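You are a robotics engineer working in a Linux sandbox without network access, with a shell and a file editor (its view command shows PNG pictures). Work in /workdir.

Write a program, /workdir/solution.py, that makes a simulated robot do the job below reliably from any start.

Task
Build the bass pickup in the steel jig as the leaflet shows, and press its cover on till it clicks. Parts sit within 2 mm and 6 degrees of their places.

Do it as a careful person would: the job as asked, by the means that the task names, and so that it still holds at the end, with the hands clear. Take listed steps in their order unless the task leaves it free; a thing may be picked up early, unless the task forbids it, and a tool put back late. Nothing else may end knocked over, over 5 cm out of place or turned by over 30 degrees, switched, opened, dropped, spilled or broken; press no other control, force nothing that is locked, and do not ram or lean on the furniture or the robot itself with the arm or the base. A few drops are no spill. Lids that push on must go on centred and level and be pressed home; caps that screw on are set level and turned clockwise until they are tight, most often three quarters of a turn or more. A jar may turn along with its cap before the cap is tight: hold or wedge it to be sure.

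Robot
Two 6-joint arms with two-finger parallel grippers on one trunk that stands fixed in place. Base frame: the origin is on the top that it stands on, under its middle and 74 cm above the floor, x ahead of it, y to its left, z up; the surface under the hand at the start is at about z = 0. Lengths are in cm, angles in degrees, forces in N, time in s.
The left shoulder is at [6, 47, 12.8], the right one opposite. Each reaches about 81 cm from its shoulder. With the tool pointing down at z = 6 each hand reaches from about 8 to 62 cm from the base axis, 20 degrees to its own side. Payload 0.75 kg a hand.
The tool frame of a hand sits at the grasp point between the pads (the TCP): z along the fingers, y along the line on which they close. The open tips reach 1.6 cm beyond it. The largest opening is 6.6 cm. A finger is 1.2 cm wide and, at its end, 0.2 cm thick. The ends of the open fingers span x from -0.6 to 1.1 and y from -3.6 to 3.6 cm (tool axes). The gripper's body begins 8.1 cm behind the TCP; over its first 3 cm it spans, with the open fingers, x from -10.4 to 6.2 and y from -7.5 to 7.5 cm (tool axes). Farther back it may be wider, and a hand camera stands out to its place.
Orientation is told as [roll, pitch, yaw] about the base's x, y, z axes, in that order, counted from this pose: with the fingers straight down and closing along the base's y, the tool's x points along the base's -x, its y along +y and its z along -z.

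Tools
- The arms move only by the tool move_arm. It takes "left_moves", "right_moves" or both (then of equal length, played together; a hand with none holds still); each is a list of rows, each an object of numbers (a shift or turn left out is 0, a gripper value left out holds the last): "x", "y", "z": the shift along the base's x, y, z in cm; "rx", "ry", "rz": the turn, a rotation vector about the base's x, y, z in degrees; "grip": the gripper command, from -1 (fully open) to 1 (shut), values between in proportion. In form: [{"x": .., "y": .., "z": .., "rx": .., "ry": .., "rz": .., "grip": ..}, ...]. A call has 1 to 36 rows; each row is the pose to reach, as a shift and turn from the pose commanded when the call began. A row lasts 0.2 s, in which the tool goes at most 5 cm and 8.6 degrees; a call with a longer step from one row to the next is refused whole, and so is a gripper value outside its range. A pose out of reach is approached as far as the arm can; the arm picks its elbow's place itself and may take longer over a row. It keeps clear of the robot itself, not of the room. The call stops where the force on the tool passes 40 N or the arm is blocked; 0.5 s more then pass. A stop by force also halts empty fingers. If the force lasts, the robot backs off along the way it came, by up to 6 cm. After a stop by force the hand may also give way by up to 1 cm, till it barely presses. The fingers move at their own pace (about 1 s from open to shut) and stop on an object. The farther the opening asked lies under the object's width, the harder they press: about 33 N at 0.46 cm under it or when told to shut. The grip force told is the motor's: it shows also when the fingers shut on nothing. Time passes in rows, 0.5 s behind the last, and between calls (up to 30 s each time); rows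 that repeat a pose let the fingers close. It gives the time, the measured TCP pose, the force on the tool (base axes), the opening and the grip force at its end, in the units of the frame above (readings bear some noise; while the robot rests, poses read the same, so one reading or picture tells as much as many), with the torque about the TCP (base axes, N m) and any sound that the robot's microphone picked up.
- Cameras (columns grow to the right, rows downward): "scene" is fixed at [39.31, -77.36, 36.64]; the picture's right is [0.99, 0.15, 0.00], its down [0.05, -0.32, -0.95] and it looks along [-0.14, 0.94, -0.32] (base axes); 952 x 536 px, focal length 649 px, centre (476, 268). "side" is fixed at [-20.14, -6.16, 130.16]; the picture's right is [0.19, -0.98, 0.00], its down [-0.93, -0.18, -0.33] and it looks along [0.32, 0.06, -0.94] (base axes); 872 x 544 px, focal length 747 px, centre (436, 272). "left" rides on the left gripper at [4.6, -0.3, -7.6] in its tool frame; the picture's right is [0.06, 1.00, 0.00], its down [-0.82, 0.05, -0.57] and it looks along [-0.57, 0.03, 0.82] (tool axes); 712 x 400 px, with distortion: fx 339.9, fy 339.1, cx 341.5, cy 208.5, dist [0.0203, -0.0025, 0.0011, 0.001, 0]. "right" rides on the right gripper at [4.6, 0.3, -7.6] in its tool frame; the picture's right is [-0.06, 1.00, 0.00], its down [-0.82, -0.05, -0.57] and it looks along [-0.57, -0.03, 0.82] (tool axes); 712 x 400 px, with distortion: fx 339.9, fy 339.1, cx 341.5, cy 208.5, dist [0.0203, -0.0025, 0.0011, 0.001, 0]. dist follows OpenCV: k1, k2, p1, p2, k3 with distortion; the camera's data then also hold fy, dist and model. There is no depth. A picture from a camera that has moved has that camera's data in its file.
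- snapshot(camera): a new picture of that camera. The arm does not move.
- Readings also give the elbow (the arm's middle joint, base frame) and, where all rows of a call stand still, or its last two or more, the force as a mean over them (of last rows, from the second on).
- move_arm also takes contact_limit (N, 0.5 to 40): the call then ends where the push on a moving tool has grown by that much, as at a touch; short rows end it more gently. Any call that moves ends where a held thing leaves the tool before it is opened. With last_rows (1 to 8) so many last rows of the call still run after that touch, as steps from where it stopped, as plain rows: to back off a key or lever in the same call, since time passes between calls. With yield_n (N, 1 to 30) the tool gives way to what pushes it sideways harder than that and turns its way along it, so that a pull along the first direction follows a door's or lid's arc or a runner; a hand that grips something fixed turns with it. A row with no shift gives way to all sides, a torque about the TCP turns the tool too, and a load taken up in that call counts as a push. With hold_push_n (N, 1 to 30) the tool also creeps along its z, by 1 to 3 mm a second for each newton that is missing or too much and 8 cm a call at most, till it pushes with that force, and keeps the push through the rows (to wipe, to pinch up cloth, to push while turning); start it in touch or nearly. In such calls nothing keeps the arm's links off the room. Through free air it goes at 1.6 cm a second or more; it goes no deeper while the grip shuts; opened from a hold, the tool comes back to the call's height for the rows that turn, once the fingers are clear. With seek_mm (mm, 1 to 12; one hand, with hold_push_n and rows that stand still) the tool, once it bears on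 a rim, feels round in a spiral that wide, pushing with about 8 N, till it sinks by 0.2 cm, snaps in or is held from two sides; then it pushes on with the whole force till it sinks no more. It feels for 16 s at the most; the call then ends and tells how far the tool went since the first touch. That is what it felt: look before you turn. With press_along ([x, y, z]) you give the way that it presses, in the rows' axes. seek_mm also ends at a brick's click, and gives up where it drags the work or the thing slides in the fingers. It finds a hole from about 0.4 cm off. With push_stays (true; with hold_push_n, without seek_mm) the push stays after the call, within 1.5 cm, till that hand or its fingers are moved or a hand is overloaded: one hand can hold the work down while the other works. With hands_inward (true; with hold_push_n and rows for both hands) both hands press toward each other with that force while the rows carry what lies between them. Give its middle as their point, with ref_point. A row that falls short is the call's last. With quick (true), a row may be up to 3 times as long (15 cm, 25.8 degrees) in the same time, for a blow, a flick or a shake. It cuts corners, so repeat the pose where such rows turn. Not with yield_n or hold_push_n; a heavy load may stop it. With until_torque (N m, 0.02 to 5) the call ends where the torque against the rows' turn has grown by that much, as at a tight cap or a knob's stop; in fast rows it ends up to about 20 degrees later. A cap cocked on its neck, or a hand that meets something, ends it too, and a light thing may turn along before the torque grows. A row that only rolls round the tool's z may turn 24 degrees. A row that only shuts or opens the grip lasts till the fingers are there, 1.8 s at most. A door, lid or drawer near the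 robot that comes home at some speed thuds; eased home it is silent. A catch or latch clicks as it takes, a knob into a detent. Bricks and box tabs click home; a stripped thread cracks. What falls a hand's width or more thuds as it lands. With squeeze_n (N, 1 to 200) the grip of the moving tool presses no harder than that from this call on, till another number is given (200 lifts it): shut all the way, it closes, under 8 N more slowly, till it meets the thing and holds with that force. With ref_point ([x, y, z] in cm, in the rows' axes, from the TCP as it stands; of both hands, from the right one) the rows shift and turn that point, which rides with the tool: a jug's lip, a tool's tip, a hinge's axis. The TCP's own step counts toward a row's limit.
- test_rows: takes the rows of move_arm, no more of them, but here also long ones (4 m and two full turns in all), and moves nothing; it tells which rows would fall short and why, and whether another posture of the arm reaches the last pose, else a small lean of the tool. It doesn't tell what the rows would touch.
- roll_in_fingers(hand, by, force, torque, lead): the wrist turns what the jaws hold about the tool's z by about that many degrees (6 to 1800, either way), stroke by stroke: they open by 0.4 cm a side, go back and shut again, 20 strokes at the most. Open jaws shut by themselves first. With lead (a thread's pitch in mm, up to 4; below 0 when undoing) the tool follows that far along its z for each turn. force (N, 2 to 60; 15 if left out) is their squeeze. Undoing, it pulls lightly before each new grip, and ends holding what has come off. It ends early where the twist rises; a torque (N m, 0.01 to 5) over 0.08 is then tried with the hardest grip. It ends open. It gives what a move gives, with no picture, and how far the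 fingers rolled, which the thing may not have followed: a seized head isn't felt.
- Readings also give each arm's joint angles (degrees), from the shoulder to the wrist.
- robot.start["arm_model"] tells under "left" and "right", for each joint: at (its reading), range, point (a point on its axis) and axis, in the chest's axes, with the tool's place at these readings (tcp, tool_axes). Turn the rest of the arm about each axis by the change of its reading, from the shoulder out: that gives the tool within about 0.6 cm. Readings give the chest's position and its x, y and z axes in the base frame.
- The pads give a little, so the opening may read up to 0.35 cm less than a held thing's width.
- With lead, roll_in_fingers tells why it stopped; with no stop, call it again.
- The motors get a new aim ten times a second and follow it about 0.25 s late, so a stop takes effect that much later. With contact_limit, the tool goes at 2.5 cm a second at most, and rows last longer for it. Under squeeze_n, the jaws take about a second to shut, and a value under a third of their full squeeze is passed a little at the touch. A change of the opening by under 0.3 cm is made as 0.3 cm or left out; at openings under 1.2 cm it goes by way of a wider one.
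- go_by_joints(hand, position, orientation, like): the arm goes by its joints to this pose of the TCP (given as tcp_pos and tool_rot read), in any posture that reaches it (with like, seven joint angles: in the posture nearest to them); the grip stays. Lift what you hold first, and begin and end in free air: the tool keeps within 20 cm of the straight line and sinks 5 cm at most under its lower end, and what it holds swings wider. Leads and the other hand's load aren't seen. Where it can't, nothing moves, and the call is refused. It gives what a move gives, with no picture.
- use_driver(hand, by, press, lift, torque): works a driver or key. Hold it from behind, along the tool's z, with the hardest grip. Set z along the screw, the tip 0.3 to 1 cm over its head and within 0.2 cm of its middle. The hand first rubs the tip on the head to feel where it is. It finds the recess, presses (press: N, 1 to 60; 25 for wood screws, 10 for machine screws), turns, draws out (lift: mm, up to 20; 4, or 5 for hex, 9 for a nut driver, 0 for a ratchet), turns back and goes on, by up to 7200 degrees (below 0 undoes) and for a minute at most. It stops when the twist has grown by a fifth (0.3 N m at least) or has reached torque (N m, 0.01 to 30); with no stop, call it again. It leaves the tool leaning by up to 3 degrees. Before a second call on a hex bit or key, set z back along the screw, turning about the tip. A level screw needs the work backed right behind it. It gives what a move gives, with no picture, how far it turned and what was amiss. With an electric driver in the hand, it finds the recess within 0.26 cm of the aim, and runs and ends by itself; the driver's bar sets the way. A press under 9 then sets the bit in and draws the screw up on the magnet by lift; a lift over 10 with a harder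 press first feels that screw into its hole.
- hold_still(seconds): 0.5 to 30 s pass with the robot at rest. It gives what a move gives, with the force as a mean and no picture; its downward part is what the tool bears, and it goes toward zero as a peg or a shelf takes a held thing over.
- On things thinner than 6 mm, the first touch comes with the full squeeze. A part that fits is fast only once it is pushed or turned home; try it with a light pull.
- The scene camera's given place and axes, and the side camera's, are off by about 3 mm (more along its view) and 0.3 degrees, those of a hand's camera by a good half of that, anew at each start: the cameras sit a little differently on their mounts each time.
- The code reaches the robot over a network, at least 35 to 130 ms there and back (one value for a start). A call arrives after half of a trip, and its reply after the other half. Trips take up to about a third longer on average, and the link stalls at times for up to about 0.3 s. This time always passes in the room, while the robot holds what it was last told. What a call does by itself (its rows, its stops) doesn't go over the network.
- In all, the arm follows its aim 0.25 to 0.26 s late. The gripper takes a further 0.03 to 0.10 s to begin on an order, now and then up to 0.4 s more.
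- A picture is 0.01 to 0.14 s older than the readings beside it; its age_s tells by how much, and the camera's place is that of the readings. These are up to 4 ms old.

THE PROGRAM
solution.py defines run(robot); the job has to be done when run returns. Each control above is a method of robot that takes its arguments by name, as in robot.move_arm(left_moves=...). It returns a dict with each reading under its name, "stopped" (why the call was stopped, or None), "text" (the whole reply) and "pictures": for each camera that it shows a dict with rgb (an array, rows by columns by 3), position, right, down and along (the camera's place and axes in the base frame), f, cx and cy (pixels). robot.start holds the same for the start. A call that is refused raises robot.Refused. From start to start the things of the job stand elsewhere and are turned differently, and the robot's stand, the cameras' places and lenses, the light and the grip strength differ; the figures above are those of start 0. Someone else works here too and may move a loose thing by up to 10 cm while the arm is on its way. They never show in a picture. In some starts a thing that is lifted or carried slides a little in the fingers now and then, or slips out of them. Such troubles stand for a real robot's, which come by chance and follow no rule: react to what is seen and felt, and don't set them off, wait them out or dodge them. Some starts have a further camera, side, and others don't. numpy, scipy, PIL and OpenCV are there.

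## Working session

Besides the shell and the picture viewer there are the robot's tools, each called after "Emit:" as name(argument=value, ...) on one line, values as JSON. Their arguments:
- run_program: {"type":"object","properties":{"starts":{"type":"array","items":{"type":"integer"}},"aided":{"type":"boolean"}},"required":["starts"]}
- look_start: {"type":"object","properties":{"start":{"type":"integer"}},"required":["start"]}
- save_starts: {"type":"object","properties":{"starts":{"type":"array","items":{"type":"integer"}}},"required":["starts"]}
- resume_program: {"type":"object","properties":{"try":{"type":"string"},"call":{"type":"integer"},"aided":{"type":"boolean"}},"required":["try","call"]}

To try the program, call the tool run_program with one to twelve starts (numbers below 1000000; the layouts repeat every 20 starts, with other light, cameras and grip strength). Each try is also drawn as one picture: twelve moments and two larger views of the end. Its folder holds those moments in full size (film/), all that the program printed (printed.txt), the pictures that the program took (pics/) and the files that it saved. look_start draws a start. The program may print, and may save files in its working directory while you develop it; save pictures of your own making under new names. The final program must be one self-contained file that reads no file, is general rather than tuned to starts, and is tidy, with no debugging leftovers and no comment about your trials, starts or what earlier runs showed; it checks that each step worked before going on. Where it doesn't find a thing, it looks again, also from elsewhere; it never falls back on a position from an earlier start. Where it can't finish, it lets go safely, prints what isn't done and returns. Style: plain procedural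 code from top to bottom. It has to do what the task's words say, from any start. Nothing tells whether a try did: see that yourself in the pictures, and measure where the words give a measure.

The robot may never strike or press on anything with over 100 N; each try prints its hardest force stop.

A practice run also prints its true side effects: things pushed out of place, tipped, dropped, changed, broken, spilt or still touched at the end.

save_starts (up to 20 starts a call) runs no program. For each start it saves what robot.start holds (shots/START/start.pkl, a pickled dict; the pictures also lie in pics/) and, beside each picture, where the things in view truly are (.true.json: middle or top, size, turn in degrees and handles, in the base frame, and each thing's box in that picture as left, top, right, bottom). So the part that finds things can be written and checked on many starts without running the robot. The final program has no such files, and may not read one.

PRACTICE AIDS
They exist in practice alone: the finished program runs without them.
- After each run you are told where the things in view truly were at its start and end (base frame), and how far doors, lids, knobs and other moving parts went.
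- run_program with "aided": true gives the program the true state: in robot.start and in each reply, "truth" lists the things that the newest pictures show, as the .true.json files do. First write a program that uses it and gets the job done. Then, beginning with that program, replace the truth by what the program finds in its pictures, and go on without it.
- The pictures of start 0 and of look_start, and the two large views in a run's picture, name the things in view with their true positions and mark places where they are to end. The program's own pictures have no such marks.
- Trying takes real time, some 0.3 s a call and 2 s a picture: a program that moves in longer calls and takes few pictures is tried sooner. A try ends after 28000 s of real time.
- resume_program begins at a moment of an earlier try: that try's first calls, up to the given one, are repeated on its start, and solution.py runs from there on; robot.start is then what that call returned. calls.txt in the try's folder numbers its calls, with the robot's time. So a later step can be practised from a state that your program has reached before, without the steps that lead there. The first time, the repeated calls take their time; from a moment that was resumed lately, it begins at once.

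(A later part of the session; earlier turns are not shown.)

```bash
cd /workdir; cat parts/p7*.py
```

```text
# ---------------------------------------------------------------- taking and putting down

def outline(kind, pose):
    return apply(pose, block_corners(np.array(block(0, 0, SIZE[kind][0] / 2, SIZE[kind][1] / 2, 0, SIZE[kind][2]))))


def holds(hand, kind):
    return -0.45 < read_opening(hand) - SIZE[kind][1] < 0.3


def turned_about(pose, pivot, axis, angles):
    return pose @ shift(*pivot) @ turn(axis, np.array(angles)) @ shift(*-np.array(pivot))


def ring_light(view, pose, rings):
    """The brightness along some circles (height, radius) round a pose's axis, wherever all of them show."""
    pixels = project(view, apply(pose, np.array([edge_circle(0, 0, *ring, 24)[:, :3] for ring in rings])))
    light = cv2.remap(view["image"], pixels.astype(np.float32), None, cv2.INTER_LINEAR).mean(2)
    return light[:, is_free(view, pixels).all(0)]


def shows_underside(view, pose):
    """Whether a coil lies upside down. Its pole holes are chamfered on its top, its pin holes on its underside."""
    top, chamfers = (0, 0, 1.3), []
    pose = max((fit(view, MODELS["upturned coil"], guess, [0.2, 0.2, 0.3, 0.1, 0.1, 0.05], top, (4, 3, 2, 2))
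                for guess in turned_about(pose, top, 0, (0, -10, 10))), key=merit)["pose"]
    for holes, radius in ((HOLES, 0.56), (PINS, 0.26)):
        rings = [(1.3, radius), (1.3, radius + 0.12)]
        rim, face = np.log(np.hstack([ring_light(view, pose @ shift(x), rings) for x in holes]) + 10)
        chamfers.append(abs(rim - face).sum() / (len(rim) + 1))
    return chamfers[0] < 0.52 * chamfers[1]


def find_near(view, kind, expected):
    """The fit of a part close to an expected pose in the camera's frame, or None."""
    if "pole" in kind:
        spotted = spot_poles(view, (camera_pose(view) @ expected)[2, 3])
        return next((match for seen, match in spotted
                     if seen == kind and np.linalg.norm((match["pose"] - expected)[:3, 3]) < 1.6), None)
    top, lean, flat_coil = (0, 0, SIZE[kind][2]), 0.02 if kind == "bar" else 0.1, SIZE[kind] == SIZE["coil"]
    poses = turned_about(expected, top, 0, (0, -15, 15, -30, 30) if flat_coil else (0,))
    match = locate(view, MODELS[kind], poses, [0.5, 0.5, 0.35, lean, lean, 0.08],
                   int(300 / expected[2, 3]), 2 * len(poses), top)
    on_edge = flat_coil and colour_shares(view, kind, match["pose"], "copper")[0] > 0.1
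    return match if is_borne_out(match, kind, 0.55, 0.3) and not on_edge else None


def see_again(view, thing):
    """Finds a loose thing again in a close view. Returns how far it is from where it was taken to be."""
    kind, camera, before = thing["kind"], camera_pose(view), middle_of(thing)
    match = find_near(view, kind, invert(camera) @ thing["pose"])
    if match is None:
        return np.inf
    if kind == "coil" and shows_underside(view, match["pose"]):
        thing["kind"] = "upturned coil"
        return see_again(view, thing)
    update(thing, camera @ match["pose"], spread_of(kind, match))
    return np.linalg.norm(middle_of(thing) - before)


def rest_on_level(thing):
    """A rounded part's height is hard to see, but it rests either on the table or on a board."""
    height, spread = thing["pose"][2, 3], thing["spread"]
    if thing["kind"] in ROUNDED and height < BOARD + 0.6:
        gain = spread[:3, 2] / (spread[2, 2] + 0.1 ** 2)
        thing["pose"] = thing["pose"] @ shift(*gain * ((BOARD if height > BOARD / 2 else 0) - height))


def approach(thing, seat):
    """Goes to a thing and looks at it from closer and closer. Returns the hand, grasp and opening for it."""
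    kept, sure = None, False
    for _ in range(7):
        hand, grasp, opening = plan_grasp(thing, seat, kept)
        tool = thing["pose"] @ grasp
        near = kept and kept[0] == hand and np.linalg.norm(to_twist(invert(kept[1]) @ tool) * [1, 1, 1, 5, 5, 5]) < 2.5
        if near and sure:
            return hand, grasp, opening
        cramped = room_at_foot(hand, joints_for(hand, tool[None]), WIDEST)[0] < 1
        if near:
            glide(hand, thing["pose"] @ shift(z=1.8) @ grasp, opening if cramped else max(opening, 3.4))
        else:
            take_turn(hand)
            if cramped:
                set_opening(hand, opening)
            travel(hand, shift(z=6) @ tool, opening if cramped else WIDEST)
        view = look(hand)
        change = see_again(view, thing)
        if change > 2:
            break
        if near:
            rest_on_level(thing)
        else:
            notice([view], skip=thing)
        kept, sure = (hand, tool), near and change < 0.4
    forget(thing)
    arms[hand]["refused"].append(read_joints(hand))
    look_for_lost(part_of(thing["kind"]), middle_of(thing))
    raise Trouble("the %s is not where it was" % thing["kind"])


def pick_up(thing, seat):
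    """Takes a thing. What is held is noted as the hand, the kind of part and the tool's pose in its frame."""
    hand, grasp, opening = approach(thing, seat)
    kind = thing["kind"]
    set_opening(hand, opening, 2)
    glide(hand, thing["pose"] @ shift(z=0.7) @ grasp)
    dip(hand, thing["pose"] @ grasp)
    settle(hand, thing["pose"] @ grasp, PINCH, 0.12, 0.12, 3)
    reached = turn(2, np.degrees(np.arctan2(grasp[0, 1], grasp[1, 1]))) @ invert(thing["pose"]) @ tool_now(hand)
    spot, _, height = apply(reached, [PINCH])[0]
    forget(thing)
    state["held"] = hand, kind, viewpoint(spot, 0, height, np.degrees(np.arcsin(reached[2, 0]))) @ shift(*-PINCH)
    set_opening(hand, 0)
    if not holds(hand, kind):
        raise Trouble("the fingers missed the %s" % kind)


def let_go(gap):
    hand, kind, _ = state.pop("held")
    set_opening(hand, min(max(SIZE[kind][1], read_opening(hand)) + gap, WIDEST))
    tool = tool_now(hand)
    glide(hand, tool @ shift(z=-3.5) if kind == "upright coil" else shift(z=3.5) @ tool)


def put_down(later=None):
    """Sets what is held on a clear patch of the table, where it can be taken with a later hand and grasp."""
    hand, kind, grasp = state["held"]
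    grasp = shift(z=max(0.15 - apply(grasp, gripper_points(SIZE[kind][1])[0])[:, 2].min(), 0)) @ grasp
    place = clear_place(hand, kind, grasp, later)
    travel(hand, shift(z=1.2) @ place @ grasp, load=outline(kind, invert(grasp)))
    glide(hand, shift(z=-0.05) @ place @ grasp, pace=0.35)
    settle(hand, place @ grasp, invert(grasp)[:3, 3], 0.3, 0.12)
    if not holds(hand, kind):
        raise Trouble("the %s slipped out of the fingers" % kind)
    let_go(0.8)
    state["things"].append({"kind": kind, "pose": place, "spread": np.diag([0.4, 0.4, 0.1, 0.02, 0.02, 0.1]) ** 2,
                            "merit": 1})


def set_right():
    """Puts down a part that was taken the wrong way up, so that it comes to rest the right way up.

    A pole is stood on its end. A coil is set down at a slant, on an edge or an end, and falls flat.
    If the hand could not lean far enough to raise the part, it is laid where the hand can.
    """
    hand, kind, grasp = state["held"]
    if kind in RAISING_SPOT and tilt(grasp @ TOOL_DOWN) < RAISING_PITCH - 6:
        return put_down((hand, grasp_pose(kind, 0, RAISING_SPOT[kind], RAISING_PITCH, 0)))
    righting = {"lying pole": shift(z=0.9) @ turn(1, -90) @ shift(z=-0.475),
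                "upright coil": shift(y=-1.1) @ turn(0, -45) @ shift(y=-0.65),
                "upturned coil": shift(x=4.5) @ turn(1, -112) @ shift(4.5, 0, -1.3)}
    state["held"] = hand, kind, righting[kind] @ grasp
    put_down()
    state["things"][-1]["kind"] = part_of(kind)


def choose(kind, seat):
    """The surest loose part of this kind that a hand can take, if any. One that lies on the jig has to go first."""
    things = [thing for thing in loose(kind) if "astray" in thing] or loose(kind)
    for thing in sorted(things, key=lambda thing: (thing["kind"] != kind, -thing["merit"])):
        try:
            plan_grasp(thing, seat)
            return thing
        except Trouble as trouble:
            print(trouble)
            for other in state["things"]:
                if kind not in other["kind"] and np.linalg.norm(middle_of(other) - middle_of(thing)) < 6:
                    forget(other)
    return None


# ---------------------------------------------------------------- seeing the work

PLAY = shift(*grid([-0.12, 0, 0.12], [-0.12, 0, 0.12]))


def moved_model(shape, pose):
    edges = shape["edges"]
    corners = [apply(pose, block_corners(box)) for box in shape["blocks"]]
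    return model([np.c_[apply(pose, edges[:, :3]), edges[:, 3:6] @ pose[:3, :3].T, edges[:, 6:]]],
                 [[*points.min(0), *points.max(0)] for points in corners])


def work_model(names):
    """The edges of the jig or of built parts in the frame of the work, hidden by all that stands there."""
    shapes = {step: moved_model(MODELS[step[0]], seat_of(*step)) for step in state["built"]}
    shapes["jig"] = moved_model(MODELS["jig"], invert(state["offset"]))
    edges = np.vstack([shapes[name]["edges"] for name in names])
    return model([edges[edges[:, 2] > 1.95]], np.vstack([shape["blocks"] for shape in shapes.values()]), PLAY)


def is_clear(match):
    return match["count"] > 20 and match["share"] > 0.5


def note_offset(change, share=1.0):
    """Notes that the base plate sits a little differently in the jig than was thought."""
    pose = state["offset"] @ from_twist(to_twist(change) * share)
    state["offset"] = shift(*np.clip(pose[:2, 3], -0.17, 0.17)) @ turn(2, np.clip(heading(pose), -2, 2))


def see_work(view, kind, seat, held=None):
    """The work's pose in the camera's frame, going by the part that bears a seat. The seat's own part is left out."""
    expected, built = invert(camera_pose(view)) @ work_pose(), state["built"]
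    view = without(view, [outline(kind, expected @ seat if held is None else held)], 5)
    shape, doubt = work_model(["jig"] + built), np.array([0.2, 0.2, 0.1, 0.006, 0.006, 0.01])
    whole = track(view, shape, [expected], doubt, 14)
    if not is_clear(whole):
        whole = max(whole, locate(view, shape, [expected], 3 * doubt, 44), key=merit)
    if whole["share"] < 0.35 or whole["count"] < 15:
        raise Trouble("the work in the jig cannot be made out")
    if not built:
        return whole["pose"]
    shape, doubt = work_model(built), [0.1, 0.1, 0.02, 0.002, 0.002, 0.012]
    parts = unslipped(view, shape, fit(view, shape, whole["pose"], doubt, reaches=(3, 2, 2)), doubt)
    if not is_clear(parts):
        return whole["pose"]
    jig = fit(view, work_model(["jig"]), whole["pose"], doubt)
    if is_clear(jig):
        note_offset(invert(jig["pose"]) @ parts["pose"], 0.5)
    bearers = [("coil", int(seat[1, 3] < 0))] if kind == "pole" else [step for step in built if step[0] != "bar"]
    bearer = fit(view, work_model(bearers), parts["pose"], [0.04, 0.04, 0.01, 0.001, 0.001, 0.006], reaches=(3, 2, 2))
    return (bearer if is_clear(bearer) else parts)["pose"]


def screened(view, kind, seat):
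    """The view with its camera's pose in the frame of the work, and with the blocks there that hide edges."""
    return dict(view, screen=(invert(see_work(view, kind, seat)), work_model(["jig"])["blocks"]))


def see_seated(view, kind, seat):
    """The pose of a part at or near its seat, in the seat's frame, or None if it does not show there."""
    view, top = screened(view, kind, seat), (0, 0, SIZE[kind][2])
    expected = invert(view["screen"][0]) @ seat
    level = fit(view, MODELS[kind], expected, [0.08, 0.08, 0.03, 0.005, 0.005, 0.015], top)
    match = track(view, MODELS[kind], [expected], [0.3, 0.3, 0.3, 0.06, 0.06, 0.06], 20, top)
    if merit(level) > 0.9 * merit(match):
        match = level
    return invert(expected) @ match["pose"] if match["share"] > 0.55 else None


def see_astray(views, kind, seats):
    """The pose in the work's frame of a part on the jig that is not yet built in, fitted to several views at once."""
    cameras, top = [view["screen"][0] for view in views], (0, 0, SIZE[kind][2])
    guesses = seats + [camera @ shift(*step * unit(match["pose"][:3, 3])) @ match["pose"]
                       for view, camera in zip(views, cameras) for level in (1, 2.5)
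                       for match in spot_parts(view, kind, level) for step in np.arange(-1.5, 1.6, 0.5)]
    built = [apply(seat_of(*step), [top]) for step in state["built"] if step[0] == kind]
    others = [(view, invert(camera) @ cameras[0]) for view, camera in zip(views, cameras)][1:]
    doubt = [0.4, 0.4, 0.4, 0.15, 0.15, 0.1]
    fits = [fit(views[0], MODELS[kind], invert(cameras[0]) @ guess, doubt, top, others=others)
            for guess in guesses if over_jig((work_pose() @ guess)[:3, 3], 2.5)]
    for match in sorted(fits, key=lambda match: -merit(match)):
        pose = cameras[0] @ match["pose"]
        coloured = [colour_shares(view, kind, invert(camera) @ pose)[0] for view, camera in zip(views, cameras)]
        if is_borne_out(match, kind, 0.6, 0.28 * len(views)) and np.median(coloured) > 0.6 \
                and all(np.linalg.norm(apply(pose, [top]) - other) > 0.8 for other in built):
            return pose
    return None


def sits_well(kind, error):
    """Whether every end of a part is close to where it belongs."""
    ends = np.array([[x, y, 2] for x, y in ((1, 0), (-1, 0), (0, 1), (0, -1))]) * SIZE[kind] / 2
    miss = apply(error, ends) - ends
    sideways, upward = {"coil": (0.3, 0.42), "cover": (0.3, 0.55)}.get(kind, (0.2, 0.22))
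    return abs(miss[:, :2]).max() < sideways and miss[:, 2].max() < upward


def holds_pole(view, seat):
    """Whether a hole in a coil shows the end of a pole with a dark gap all round it. None if it is hidden."""
    rings = [(1.8, 0.12), (1.8, 0.28), (1.4, 0.85)] + [(1.7, radius) for radius in np.arange(0.4, 0.7, 0.04)]
    light = ring_light(view, see_work(view, "pole", seat) @ seat, rings)
    if light.shape[1] < 17:
        return None
    end, coil, gap = np.percentile(light[:2], 30), np.median(light[2]), np.sort(light[3:].min(0))[-2]
    return bool(end > 0.85 * coil and gap < max(1.2 * coil, (coil + end) / 2))


def note_built(kind, number, error):
    if kind == "plate":
        note_offset(error)
    state["built"].append((kind, number))


def review_poles():
    """Looks down on the work and, where two views agree, corrects the list of built poles."""
    doubted = [("pole", number) for number in range(NEEDED["pole"])]
    for aside in (-2, 2):
        views = look_at(state["jig"][0], state["jig"][1] + aside, 11)
        doubted = [step for step in doubted for view in views
                   if holds_pole(view, seat_of(*step)) == (step not in state["built"])]
        if not doubted:
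            return
    state["built"] = [step for step in STEPS if (step in state["built"]) != (step in doubted)]


def look_over_jig(kind):
    """Looks for a part that has come to lie on the jig. It counts as built if it sits well, and else as loose."""
    if kind == "pole":
        return review_poles()
    seats = {number: seat_of(kind, number) for number in range(NEEDED[kind]) if (kind, number) not in state["built"]}
    views = [screened(view, kind, seats[min(seats)]) for aside, liked in ((-4, 25), (4, 25), (0, -5))
             for view in look_at(state["jig"][0], state["jig"][1] + aside, 14, liked)]
    if not views:
        raise Trouble("neither camera can get over the jig")
    pose = see_astray(views, kind, list(seats.values()))
    if pose is None and kind == "coil":
        kind, seats = "upright coil", {}
        pose = see_astray(views, kind, [])
    if pose is None:
        return
    pose = pose if pose[0, 0] > 0 else pose @ HALF_TURN
    for number, seat in seats.items():
        if sits_well(kind, invert(seat) @ pose):
            return note_built(kind, number, invert(seat) @ pose)
    thing = {"kind": kind, "pose": work_pose() @ pose, "spread": np.diag([0.1] * 3 + [0.03] * 3) ** 2,
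             "merit": 1, "astray": True}
    for twin in loose(kind):
        if covers(thing, middle_of(twin), 0.3):
            forget(twin)
    state["things"].append(thing)


def look_for_lost(kind, place):
    if over_jig(place, 7):
        look_over_jig(kind)
    look_about(place)


# ---------------------------------------------------------------- building

# The heights over its seat at which a part has to pass something closely.
RIMS = {"plate": [0.25], "bar": [0.38], "coil": [0.75], "pole": [1.4], "cover": [2.2, 0.9]}
STEPS = [(kind, number) for kind in ("plate", "bar", "coil", "pole", "cover") for number in range(NEEDED[kind])]


def see_pole_top(view, trust=1.0):
    """The fit of the held pole's top, and how far that has moved between the fingers. Trust favours no move."""
    hand, _, grasp = state["held"]
    expected, view = invert(grasp @ camera_mount(hand)), dict(view, free=np.ones_like(view["free"]))
    fits = [fit(view, POLE_TOP, expected @ step, [0.04, 0.02, 0.01, 0.002, 0.002, 0.002], (0, 0, 1.8), (2, 2))
            for step in shift(np.arange(-0.48, 0.49, 0.06))]
    moves = np.array([(invert(expected) @ match["pose"])[0, 3] for match in fits])
    best = np.argmax(np.where(abs(moves) < 0.08, trust, 1) * [merit(match) for match in fits])
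    return fits[best], moves[best]


def see_held(view, leeway):
    """Measures anew how the held part sits in the fingers. A pole whose top moved beyond the leeway has pivoted."""
    hand, kind, grasp = state["held"]
    pinch, mount = apply(grasp, [PINCH])[0], camera_mount(hand)
    expected = invert(grasp @ mount)
    if kind == "pole":
        match, moved = see_pole_top(view)
        if abs(moved) > leeway:
            pitches = np.degrees(np.arcsin(np.clip(moved / (1.8 - pinch[2]), -0.6, 0.6))) * np.array([0.7, 1, 1.35])
            slid = fit(view, HELD_POLE, match["pose"], [0.04, 0.02, 0.04, 0.005, 0.01, 0.005], pinch)
            pivoted = max((fit(view, HELD_POLE, pose, [0.03, 0.02, 0.04, 0.005, 0.08, 0.005], pinch)
                           for pose in turned_about(expected, pinch, 1, pitches)), key=merit)
            match = slid if merit(slid) > 1.15 * merit(pivoted) else pivoted
    else:
        match = track(view, MODELS[kind], turned_about(expected, pinch, 1, (0, -7, 7, -14, 14)),
                      [0.25, 0.05, 0.15, 0.05, 0.06, 0.03], 20, pinch)
    if match["share"] < 0.45:
        raise Trouble("the %s cannot be made out in the fingers" % kind)
    state["held"] = hand, kind, invert(mount @ match["pose"])


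def take_aim(seat, leeway=None):
    """Looks at the held part and its seat. Returns the seat's pose and the part's miss, sideways and upward.

    A pole is measured anew only if a leeway is given. Otherwise its miss is endless if it has moved in the fingers.
    """
    hand, kind, _ = state["held"]
    view = look(hand)
    if not holds(hand, kind):
        raise Trouble("the %s slipped out of the fingers" % kind)
    if kind != "pole" or leeway:
        see_held(view, leeway)
    part = invert(state["held"][2] @ camera_mount(hand))
    aim = see_work(view, kind, seat, part) @ seat
    miss = to_twist(invert(aim) @ part)
    sideways = np.hypot(*miss[:2]) + abs(miss[5]) * max(SIZE[kind][0] - 1, 0) / 2
    if kind == "pole" and not leeway and abs(see_pole_top(view, 1.25)[1]) > 0.08:
        sideways = np.inf
    return camera_pose(view) @ aim, sideways, miss[2]


def release_height(seat):
    """How far over its seat the held part is when the opening fingers just have room."""
    _, kind, grasp = state["held"]
    lifts = np.arange(0, 1.1, 0.04)
    free = room_around(shift(z=lifts) @ work_pose() @ seat @ grasp, SIZE[kind][1] + GAP_TO_LET_GO) > 0.1
    if not free.any() or lifts[np.argmax(free)] > RIMS[kind][-1] + 0.15:
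        raise Trouble("the %s is held so that the fingers have no room" % kind)
    return lifts[np.argmax(free)]


def first_stop(seat):
    """The tool's pose for a first look: over the seat or, for a pole, with the jig's bright steel behind it."""
    hand, kind, grasp = state["held"]
    part = shift(z=RIMS[kind][0] + 1.2) @ seat
    if kind == "pole":
        middle, eye = part[:3, 3] + [0, 0, 0.9], (part @ grasp @ camera_mount(hand))[:3, 3]
        behind = eye + (middle - eye) * (eye[2] - 2) / (eye[2] - middle[2])
        aside = shift(y=np.sign(seat[1, 3]) * 3.5 - behind[1]) @ part
        if reachable(joints_for(hand, work_pose() @ aside @ grasp)):
            part = aside
    return work_pose() @ part @ grasp


def line_up(seat, rim, leeway):
    """Brings the held part to hover over a rim, by what the camera shows. Returns the seat's pose if that works."""
    hand, kind, _ = state["held"]
    aim, sideways, height = take_aim(seat, leeway)
    for step in range(3):
        grasp = state["held"][2]
        hover = shift(z=rim + 0.45) @ aim @ grasp
        if sideways > 0.5:
            glide(hand, shift(z=0.6) @ hover)
        if sideways > 0.5 or height > rim + 0.65:
            dip(hand, hover, 0.3 * (rim == RIMS[kind][0]))
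        else:
            settle(hand, hover, invert(grasp)[:3, 3], 0.06, 0.22)
        aim, sideways, height = take_aim(seat)
        if sideways < 0.13 + 0.03 * step:
            return aim
        if sideways == np.inf:
            break
    glide(hand, shift(z=0.5) @ tool_now(hand))
    return None


def lower(seat, aim, rim, depth):
    """Lowers the held part to a height over its seat. Returns the seat's pose unless it catches on the rim."""
    hand, kind, grasp = state["held"]
    dip(hand, shift(z=depth) @ aim @ grasp)
    tries, play = (2, 0.14) if kind == "pole" else (4, 0.35)
    for step in range(tries + 1):
        aim, sideways, height = take_aim(seat)
        grasp = state["held"][2]
        inside = height < min(rim - 0.27, depth + 0.4) and sideways < 0.22
        would_drop = depth > rim - 0.45 and height < rim + 0.1 and sideways < 0.08 + 0.015 * min(step, 2)
        if inside or would_drop:
            return aim
        if step == tries or sideways > play:
            break
        if kind != "pole" and sideways > 0.08:
            settle(hand, shift(z=height) @ aim @ grasp, invert(grasp)[:3, 3], 0.04, 1, 1)
        if height > depth + 0.2 and (kind == "pole" or sideways < 0.08 or height > rim + 0.1):
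            glide(hand, shift(z=depth - height) @ tool_now(hand), pace=0.3, learn=0)
    glide(hand, shift(z=max(rim + 1.0 - height, 0.3)) @ tool_now(hand), pace=0.6)
    return None


def pass_rim(seat, rim):
    """Lowers the held part past a rim, and a pole on down its hole. Lifts it and aims anew where it catches."""
    hand, kind, _ = state["held"]
    for attempt in range(5):
        if attempt and kind == "pole":
            glide(hand, first_stop(seat))
        aim = line_up(seat, rim, 0.05 if attempt else 0.2)
        lift = release_height(seat)
        if aim is not None:
            aim = lower(seat, aim, rim, max(lift, rim - 0.55))
        if aim is not None and kind == "pole" and lift < rim - 0.7:
            aim = lower(seat, aim, rim, lift)
        if aim is not None:
            return
    raise Trouble("the %s does not go into its seat" % kind)


def insert(seat):
    """Carries the held part to its seat, lowers it in and lets go."""
    hand, kind, grasp = state["held"]
    seat = seat @ plan_placing(hand, kind, grasp, work_pose() @ seat)[1]
    travel(hand, first_stop(seat), load=outline(kind, invert(grasp)))
    for rim in RIMS[kind]:
        pass_rim(seat, rim)
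    let_go(GAP_TO_LET_GO)


def inspect(kind, number):
    """Checks the part that was just let go. In doubt, the jig is looked over from several sides."""
    hand, seat = state["working"], seat_of(kind, number)
    set_opening(hand, WIDEST)
    view = look(hand)
    error = (np.eye(4) if holds_pole(view, seat) else None) if kind == "pole" else see_seated(view, kind, seat)
    if error is not None and sits_well(kind, error):
        note_built(kind, number, error)
    if (kind, number) not in state["built"] or (kind == "pole" and not missing(kind)):
        look_over_jig(kind)
    if (kind, number) not in state["built"]:
        raise Trouble("the %s does not sit in its seat" % kind)


def free_hand():
    """After some trouble: puts down what is still held, or looks for what was lost."""
    if "held" in state:
        hand, kind, _ = state["held"]
        if holds(hand, kind):
            put_down()
        else:
            place = tool_now(hand)[:3, 3]
            let_go(GAP_TO_TAKE)
            look_for_lost(part_of(kind), place)


def steps_left():
    return [step for step in STEPS if step not in state["built"]]


def fit_part(kind, number):
    """Takes a loose part of this kind and puts it in its seat, or first where it is better to take.

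    Returns whether there was such a part.
    """
    seat = work_pose() @ seat_of(kind, number)
    thing = choose(kind, seat)
    if thing is None:
        return False
    pick_up(thing, seat)
    ways = ways_to_hold(kind, seat)
    if thing["kind"] != kind:
        set_right()
    elif plan_placing(*state["held"], seat)[0] > min(placing for _, placing in ways.values()) + DETOUR + 1:
        hand, spot, pitch = min(ways, key=lambda way: sum(ways[way]))
        put_down((hand, grasp_pose(kind, 0, spot, pitch, 0)))
    else:
        insert(seat_of(kind, number))
        inspect(kind, number)
    return True


def look_again(kind, attempt):
    """Starts afresh on the parts of a kind: first on the jig, then all over the table."""
    state["things"] = [thing for thing in state["things"] if kind not in thing["kind"]]
    look_over_jig(kind)
    if missing(kind) and not loose(kind):
        search(kind, attempt)


def build():
    """Fits the parts in their order, and goes on after troubles for as long as the work gains ground."""
    most, rounds, searches = 0, 0, 0
    while rounds < 14:
        try:
            free_hand()
            if not steps_left():
                return
            kind, number = steps_left()[0]
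            if not fit_part(kind, number):
                searches += 1
                if searches > 3:
                    return
                look_again(kind, searches)
        except Trouble as trouble:
            print(trouble)
        rounds += 1
        if len(state["built"]) > most:
            most, rounds, searches = len(state["built"]), 0, 0


def press_cover():
    """Presses on the middle of the cover with the shut fingertips. Returns whether it clicked."""
    seat = work_pose() @ seat_of("cover", 0)
    spin, pitch = grid([0, 180, 90, 270], [0, -8, 8, -16, 16, -24, 24])
    presses = shift(z=SIZE["cover"][2]) @ turn(2, spin) @ turn(1, pitch) @ TOOL_DOWN @ shift(*-PINCH)
    tools = seat @ presses
    cost = (pitch / 12) ** 2 + 0.5 * (spin % 180 > 0) + crowding_cost(room_around(shift(z=1) @ tools, 0))
    costs = {hand: cost + posture_cost(hand, tools) + 0.4 * (hand != state["working"]) for hand in SIDE}
    hand = min(costs, key=lambda hand: costs[hand].min())
    best = costs[hand].argmin()
    take_turn(hand)
    for force in (22, 26, 30):
        travel(hand, shift(z=3) @ tools[best], WIDEST)
        view = look(hand)
        cover = track(view, MODELS["cover"], [invert(camera_pose(view)) @ seat], [0.3, 0.3, 0.3, 0.03, 0.03, 0.03], 20)
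        set_opening(hand, 0)
        glide(hand, shift(z=0.1) @ camera_pose(view) @ cover["pose"] @ presses[best], pace=0.6)
        state["reply"] = state["robot"].move_arm(**{hand + "_moves": [{"z": 0}] * 20}, hold_push_n=force)
        sound = str(state["reply"].get("heard"))
        back_off(hand)
        if "snap" in sound or "click" in sound:
            return True
    return False


def withdraw():
    """Leaves the hands empty and clear of the work."""
    for _ in range(4):
        try:
            free_hand()
            park(state["working"])
            return
        except (Trouble, state["robot"].Refused) as trouble:
            print(trouble)


def run(robot):
    wake(robot)
    clicked = False
    try:
        survey()
        build()
        clicked = not steps_left() and press_cover()
    except (Trouble, robot.Refused) as trouble:
        print(trouble)
    withdraw()
    if clicked:
        print("The pickup is built and its cover has clicked home.")
    else:
        left = ["fitting %s %d" % (kind, number + 1) for kind, number in steps_left()]
        print("Not done:", ", ".join(left + ["pressing the cover home"]))
```

```bash
cd /workdir; cat parts/p1*.py parts/p2*.py
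```

```text
"""Builds the bass pickup in its jig: base plate, two bars, two coils, eight poles, cover.

Lengths are in cm. A pose is a 4 x 4 matrix. A part's frame sits in the middle of its
underside, with x along its length and z up.
"""
import cv2
import numpy as np
from scipy.spatial.transform import Rotation

SIDE = {"left": 1, "right": -1}
TOOL_DOWN = np.diag([-1.0, 1.0, -1.0, 1.0])
UPPER_ARM, FOREARM, HAND, ELBOW_SET = 30.594, 30.0, 20.0, 11.31

state = {}
arms = {}


class Trouble(Exception):
    """A step did not go as planned."""


# ---------------------------------------------------------------- poses

def turn(axis, degrees):
    """Poses turned about axis 0, 1 or 2."""
    angle = np.radians(degrees)
    pose = np.tile(np.eye(4), np.shape(angle) + (1, 1))
    i, j = (axis + 1) % 3, (axis + 2) % 3
    pose[..., i, i] = pose[..., j, j] = np.cos(angle)
    pose[..., j, i] = np.sin(angle)
    pose[..., i, j] = -np.sin(angle)
    return pose


def shift(x=0.0, y=0.0, z=0.0):
    offset = np.stack(np.broadcast_arrays(x, y, z), -1)
    pose = np.tile(np.eye(4), offset.shape[:-1] + (1, 1))
    pose[..., :3, 3] = offset
    return pose


def invert(pose):
    return np.linalg.inv(pose)


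def apply(pose, points):
    return np.asarray(points) @ np.swapaxes(pose[..., :3, :3], -1, -2) + pose[..., None, :3, 3]


def from_twist(twist):
    """The pose for a shift and a rotation vector (radians)."""
    pose = shift(*twist[:3])
    pose[:3, :3] = cv2.Rodrigues(np.array(twist[3:], float))[0]
    return pose


def to_twist(pose):
    return np.concatenate([pose[..., :3, 3], Rotation.from_matrix(pose[..., :3, :3]).as_rotvec()], -1)


def heading(pose):
    return np.degrees(np.arctan2(pose[1, 0], pose[0, 0]))


def tilt(pose):
    return np.degrees(np.arccos(np.clip(pose[..., 2, 2], -1, 1)))


def unit(vector):
    return vector / (np.linalg.norm(vector, axis=-1, keepdims=True) + 1e-12)


def grid(*axes):
    return [a.ravel() for a in np.meshgrid(*axes, indexing="ij")]


# ---------------------------------------------------------------- arm model

def shoulder(hand):
    return shift(6, 47 * SIDE[hand], 12.8)


def forward(hand, q):
    """The tool pose that six joint angles give on an ideal arm."""
    q, sign = np.moveaxis(q, -1, 0), -SIDE[hand]
    return (shoulder(hand) @ turn(2, sign * q[0]) @ turn(1, q[1] + ELBOW_SET) @ shift(z=UPPER_ARM)
            @ turn(1, q[2] - ELBOW_SET) @ shift(z=FOREARM) @ turn(2, sign * q[3]) @ turn(1, q[4])
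            @ turn(2, sign * q[5]) @ shift(z=HAND))


def backward(hand, tool):
    """The joint angles of an ideal arm for a tool pose."""
    x, y, z = np.moveaxis(tool[..., :3, 3] - HAND * tool[..., :3, 2] - shoulder(hand)[:3, 3], -1, 0)
    bend = np.arccos(np.clip((x * x + y * y + z * z - UPPER_ARM ** 2 - FOREARM ** 2)
                             / (2 * UPPER_ARM * FOREARM), -1, 1))
    lean = np.arctan2(np.hypot(x, y), z) - np.arctan2(FOREARM * np.sin(bend), UPPER_ARM + FOREARM * np.cos(bend))
    waist, lean, bend = np.degrees([np.arctan2(y, x), lean, bend])
    wrist = turn(1, -lean - bend) @ turn(2, -waist) @ tool
    roll, spin = np.degrees([np.arctan2(wrist[..., 1, 2], wrist[..., 0, 2]),
                             np.arctan2(wrist[..., 2, 1], -wrist[..., 2, 0])])
    sign = -SIDE[hand]
    return np.stack([sign * waist, lean - ELBOW_SET, bend + ELBOW_SET, sign * roll, tilt(wrist), sign * spin], -1)


def weight_load(q):
    """How hard the arm's own weight loads the shoulder and the elbow (about 1 at work)."""
    elbow = np.sin(np.radians(q[..., 1] + q[..., 2]))
    return np.stack([0.92 * np.sin(np.radians(q[..., 1] + ELBOW_SET)) + 0.6 * elbow, elbow], -1)


# What is unknown about each arm, with its likely size: six joint offsets and the bending of
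# two joints (degrees), then the twists of the arm's foot and of its camera.
ARM_DOUBT = np.array([2, 1, 1, 3, 2, 4, 0.5, 0.5,
                      0.15, 0.15, 0.15, 0.002, 0.002, 0.002,
                      0.2, 0.2, 0.35, 0.004, 0.004, 0.004])


def joint_error(q, errors):
    error = errors[:6] + np.zeros_like(q)
    error[..., 1:3] += errors[6:8] * (weight_load(q) - 1)
    return error


def foot_error(hand, errors):
    return shoulder(hand) @ from_twist(errors[8:14]) @ invert(shoulder(hand))


def tool_pose(hand, q, errors=None):
    """Where the tool truly is when the joints read q."""
    errors = arms[hand]["errors"] if errors is None else errors
    return foot_error(hand, errors) @ forward(hand, q + joint_error(q, errors))


def joints_for(hand, tool):
    """What the joints read when the tool truly is at this pose."""
    errors = arms[hand]["errors"]
    q = backward(hand, invert(foot_error(hand, errors)) @ tool)
    return q - joint_error(q - errors[:6], errors)


def camera_mount(hand, errors=None):
    errors = arms[hand]["errors"] if errors is None else errors
    return arms[hand]["mount"] @ from_twist(errors[14:])


def camera_pose(view):
    return tool_pose(view["hand"], view["q"]) @ camera_mount(view["hand"])


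def jig_pose(place=None):
    x, y, yaw = state["jig"] if place is None else place
    return shift(x, y) @ turn(2, yaw)


def sighting_misses(values):
    """How far each sighting is, in its own doubt, from what a guess of the jig's place and the arms' errors gives."""
    misses = []
    for hand, errors in zip(SIDE, values[3:].reshape(2, -1)):
        to_camera = invert(camera_mount(hand, errors))
        for seen, weight in arms[hand]["finger sightings"]:
            misses.append(weight @ to_twist(invert(seen) @ to_camera))
        if arms[hand]["jig sightings"]:
            q, seen, weight = (np.array(column) for column in zip(*arms[hand]["jig sightings"]))
            expected = to_camera @ invert(tool_pose(hand, q, errors)) @ jig_pose(values[:3])
            misses.append((weight @ to_twist(invert(seen) @ expected)[..., None])[..., 0])
    return np.vstack(misses)


def calibrate():
    """Updates the jig's place and the errors of both arms, trusting a sighting the less the worse it fits."""
    values = np.concatenate([state["jig"]] + [arms[hand]["errors"] for hand in SIDE])
    scale = np.concatenate([[30, 30, 100], ARM_DOUBT, ARM_DOUBT])
    for _ in range(2):
        misses = sighting_misses(values).ravel()
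        slope = np.array([sighting_misses(values + step).ravel() - misses for step in np.diag(scale * 1e-5)]) / 1e-5
        astray, step = np.append([0, 0, 0], values[3:]) / scale, np.zeros(len(values))
        for _ in range(6):
            trust = np.repeat((1 + np.square(misses - step @ slope).reshape(-1, 6).sum(1) / 40) ** -0.5, 6)
            step = np.linalg.solve(slope * trust @ slope.T + np.eye(len(values)), slope * trust @ misses + astray)
        values = values - scale * step
    state["jig"] = values[:3]
    for hand, errors in zip(SIDE, values[3:].reshape(2, -1)):
        arms[hand]["errors"] = errors


# ---------------------------------------------------------------- motion

WIDEST = 6.6
SHOULDER = 1
JOINT_LOW = np.array([-65, -90, 24, -150, 12, -172])
JOINT_HIGH = np.array([76.4, 66, 170, 150, 123, 172])
FARTHEST_LOW, FARTHEST_HIGH = JOINT_LOW - 4, JOINT_HIGH + [0.4, 2, 4, 4, 2, 2]


def read_pose(hand):
    reply = state["reply"]
    pose = shift(*reply[hand + "_tcp_pos"])
    pose[:3, :3] = Rotation.from_euler("xyz", reply[hand + "_tool_rot"], degrees=True).as_matrix()
    return pose @ TOOL_DOWN


def read_joints(hand):
    return backward(hand, read_pose(hand))


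def read_opening(hand):
    return state["reply"][hand + "_gripper_width"]


def tool_now(hand):
    return tool_pose(hand, read_joints(hand))


def slack(q):
    """The command lead that just bears the arm's weight, and the further lead that friction takes up."""
    load = weight_load(q)[0]
    return np.array([0, -0.95 * load, -0.4, 0, 0, 0]), np.array([0.03, 0.45 + 0.5 * abs(load), 0.12, 0, 0, 0])


def as_row(start, pose):
    step = np.concatenate([pose[:3, 3] - start[:3, 3], np.degrees(to_twist(pose @ invert(start))[3:])])
    return dict(zip(("x", "y", "z", "rx", "ry", "rz"), map(float, step)))


def set_command(hand, q):
    """Commands the arm outright to q, close to where it stands, after which its commanded pose is known."""
    robot, pose = state["robot"], forward(hand, q)
    angles = Rotation.from_matrix((pose @ TOOL_DOWN)[:3, :3]).as_euler("xyz", degrees=True)
    try:
        state["reply"] = robot.go_by_joints(hand=hand, position=pose[:3, 3].tolist(), orientation=angles.tolist())
    except robot.Refused as refusal:
        print(refusal)
    arms[hand].update(command=q, lead=np.zeros(6), way=np.zeros(6))


def back_off(hand):
    """Lifts the hand a little after a call that left its commanded pose unknown."""
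    state["reply"] = state["robot"].move_arm(**{hand + "_moves": [{"z": z} for z in (1.0, 2.5, 4.0, 4.0)]})
    q = np.clip(read_joints(hand), JOINT_LOW, JOINT_HIGH - 1)
    set_command(hand, q + slack(q)[0])


def send(hand, commands, opening=None, **options):
    """Plays joint commands as rows of tool poses."""
    arm, poses = arms[hand], []
    start, last = forward(hand, arm["command"]), arm["command"]
    for command in commands:
        path = forward(hand, np.linspace(last, command, 13))
        step = np.linalg.norm(to_twist(invert(path[:-1]) @ path[1:]).reshape(-1, 2, 3), axis=2)
        count = int(12 * (step / [4.5, 0.125]).max()) + 1
        poses += list(forward(hand, np.linspace(last, command, count + 1)[1:]))
        last = command
    while poses:
        rows = []
        for pose in poses[:36]:
            row = as_row(start, pose)
            if np.linalg.norm([row["rx"], row["ry"], row["rz"]]) > 80:
                break
            rows.append(row if opening is None else dict(row, grip=float(1 - 2 * min(opening, WIDEST) / WIDEST)))
        reply = state["reply"] = state["robot"].move_arm(**{hand + "_moves": rows}, **options)
        start, poses = poses[len(rows) - 1], poses[len(rows):]
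        if reply["stopped"] or "out of reach" in reply["text"] or \
                np.linalg.norm(read_pose(hand)[:3, 3] - start[:3, 3]) > 4:
            arm["refused"].append(read_joints(hand))
            back_off(hand)
            raise Trouble("the %s arm was stopped: %s" % (hand, reply["stopped"] or "it fell short"))
    arm["command"] = last


def follow(hand, path, opening=None, learn=0.5):
    """Moves through joint readings, leading each joint by its sag and friction.

    The move ends with a small shake of the shoulder's command, which lets the joints come to
    rest close to their aim. What they still miss is added to the lead.
    """
    arm, last, commands = arms[hand], read_joints(hand), []
    for q in path:
        arm["way"] = np.where(abs(q - last) > 0.02, np.sign(q - last), arm["way"] * [1, 0, 1, 1, 1, 1])
        sag, friction = slack(q)
        way = arm["way"][1]
        lead = sag + arm["lead"] + arm["way"] * friction + [0, arm["shoulder lead"][way], 0, 0, 0, 0]
        if way and not commands:
            commands.append(last + lead)
        commands.append(q + lead)
        last = q
    rest, shake = commands[-1].copy(), np.array([0, 0.4, 0, 0, 0, 0])
    rest[1] = last[1] + sag[1]
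    commands = commands + commands[-1:] if way else commands[:-1]
    send(hand, commands + [rest - shake, rest + shake, rest], opening)
    miss = learn * np.clip(last - read_joints(hand), -0.5, 0.5)
    arm["lead"] = np.clip(arm["lead"] + miss * [1, 0, 1, 1, 1, 1], -0.8, 0.8)
    if way:
        arm["shoulder lead"][way] = np.clip(arm["shoulder lead"][way] + miss[1], -1, 1)


def reachable(q):
    return np.all((q > FARTHEST_LOW) & (q < FARTHEST_HIGH), -1)


def glide(hand, goal, opening=None, pace=1.5, learn=0.5):
    """Moves the tool along a straight line and slows down toward its end."""
    start = tool_now(hand)
    twist = to_twist(invert(start) @ goal)
    count = int(max(np.linalg.norm(twist[:3]) / pace, np.linalg.norm(twist[3:]) / 0.08)) + 2
    shares = 1 - (1 - np.arange(1, count + 1) / count) ** 1.6
    path = joints_for(hand, np.array([start @ from_twist(twist * share) for share in shares]))
    if not reachable(path[-1]):
        raise Trouble("the %s arm cannot reach there" % hand)
    follow(hand, np.clip(path, FARTHEST_LOW, FARTHEST_HIGH), opening, learn)


def gap(tools, tool, point):
    """How far a point that rides with the tool, and the tool's turn, are from where other poses put them."""
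    moved = (tools - tool) @ np.append(point, 1)
    return np.concatenate([moved[..., :3], to_twist(tools @ invert(tool))[..., 3:]], -1)


def joint_step(hand, goal, point, still=()):
    """The turns of all but some still joints that bring a point of the tool to where the goal pose puts it."""
    q, weight = read_joints(hand), np.array([1, 1, 0.6, 2, 2, 4])
    tool, moves = tool_pose(hand, q), np.delete(np.eye(6), still, 0)
    slope = gap(tool_pose(hand, q + 0.01 * moves), tool, point) / 0.01 * weight
    return np.linalg.lstsq(slope.T, gap(goal, tool, point) * weight, rcond=None)[0] @ moves


def creep(hand, step, rows=1, learn=0):
    """Turns the joints by a small step, keeping the lead that they have now."""
    q, arm = read_joints(hand), arms[hand]
    sag, friction = slack(q)
    arm["lead"] = np.clip((arm["command"] - q - sag - arm["way"] * friction) * [1, 0, 1, 1, 1, 1], -0.8, 0.8)
    follow(hand, np.minimum(np.linspace(q, q + step, rows + 1)[1:], FARTHEST_HIGH), learn=learn)


def settle(hand, goal, point, across, upright, tries=2):
    """Creeps until a point that rides with the tool is where the goal pose puts it.

    Small errors are left to the light joints, since the shoulder sticks. Returns the miss.
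    """
    for attempt in range(tries + 1):
        miss = gap(goal, tool_now(hand), point)
        if attempt == tries or (np.hypot(*miss[:2]) + 3 * max(abs(miss[5]) - 0.004, 0) < across
                                and abs(miss[2]) < upright and np.hypot(*miss[3:5]) < 0.025):
            return miss
        step = joint_step(hand, goal, point)
        if abs(step[SHOULDER]) < 0.3:
            step = joint_step(hand, goal, point, [SHOULDER]) * (0.6 if np.linalg.norm(miss[:3]) < 0.12 else 0.8)
        creep(hand, np.clip(step, -3, 3), learn=0.5 if step[SHOULDER] else 0)


def dip(hand, goal, learn=0.0):
    """Lowers the tool straight down to a pose, with each joint led by what it needs while it slides that way."""
    if joints_for(hand, goal)[SHOULDER] < read_joints(hand)[SHOULDER] - 0.15:
        glide(hand, shift(z=0.6) @ goal)
    arm, depth = arms[hand], max(tool_now(hand)[2, 3] - goal[2, 3], 0)
    path = joints_for(hand, shift(z=np.linspace(depth, 0, int(depth / 0.25) + 2)) @ goal)
    if not reachable(path[-1]):
        raise Trouble("the %s arm cannot reach there" % hand)
    sag, friction = slack(path[-1])
    arm["way"] = np.sign(path[-1] - read_joints(hand))
    lead = sag + friction * [arm["way"][0], 1, 1, 0, 0, 0] + arm["dip lead"]
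    send(hand, [*path, path[-1]] + lead)
    arm["dip lead"] = np.clip(arm["dip lead"] + learn * np.clip(path[-1] - read_joints(hand), -0.4, 0.4), -0.8, 0.8)


def set_opening(hand, opening, rows=4, **options):
    send(hand, [arms[hand]["command"]] * rows, opening, **options)


def wake(robot):
    """Sets up what is known at the outset and takes command of both arms."""
    state.clear()
    state.update(robot=robot, reply=robot.start, working="left", things=[], built=[], boards=[], offset=np.eye(4),
                 leaflet=(MAP_X[-1], MAP_Y[0], MAP_Y[-1]))
    for hand in SIDE:
        arms[hand] = {"errors": np.zeros(len(ARM_DOUBT)), "shoulder lead": {-1: -0.2, 0: 0.0, 1: -0.1},
                      "dip lead": np.array([0, -0.14, 0.33, 0.07, -0.21, -0.08]),
                      "mount": invert(read_pose(hand)) @ picture_pose(robot.start["pictures"][hand]),
                      "finger sightings": [], "jig sightings": [], "refused": [],
                      "table tone": np.array([-0.24, -0.2, 4.7])}
    for hand in SIDE:
        q = read_joints(hand)
        set_command(hand, q + slack(q)[0])
```

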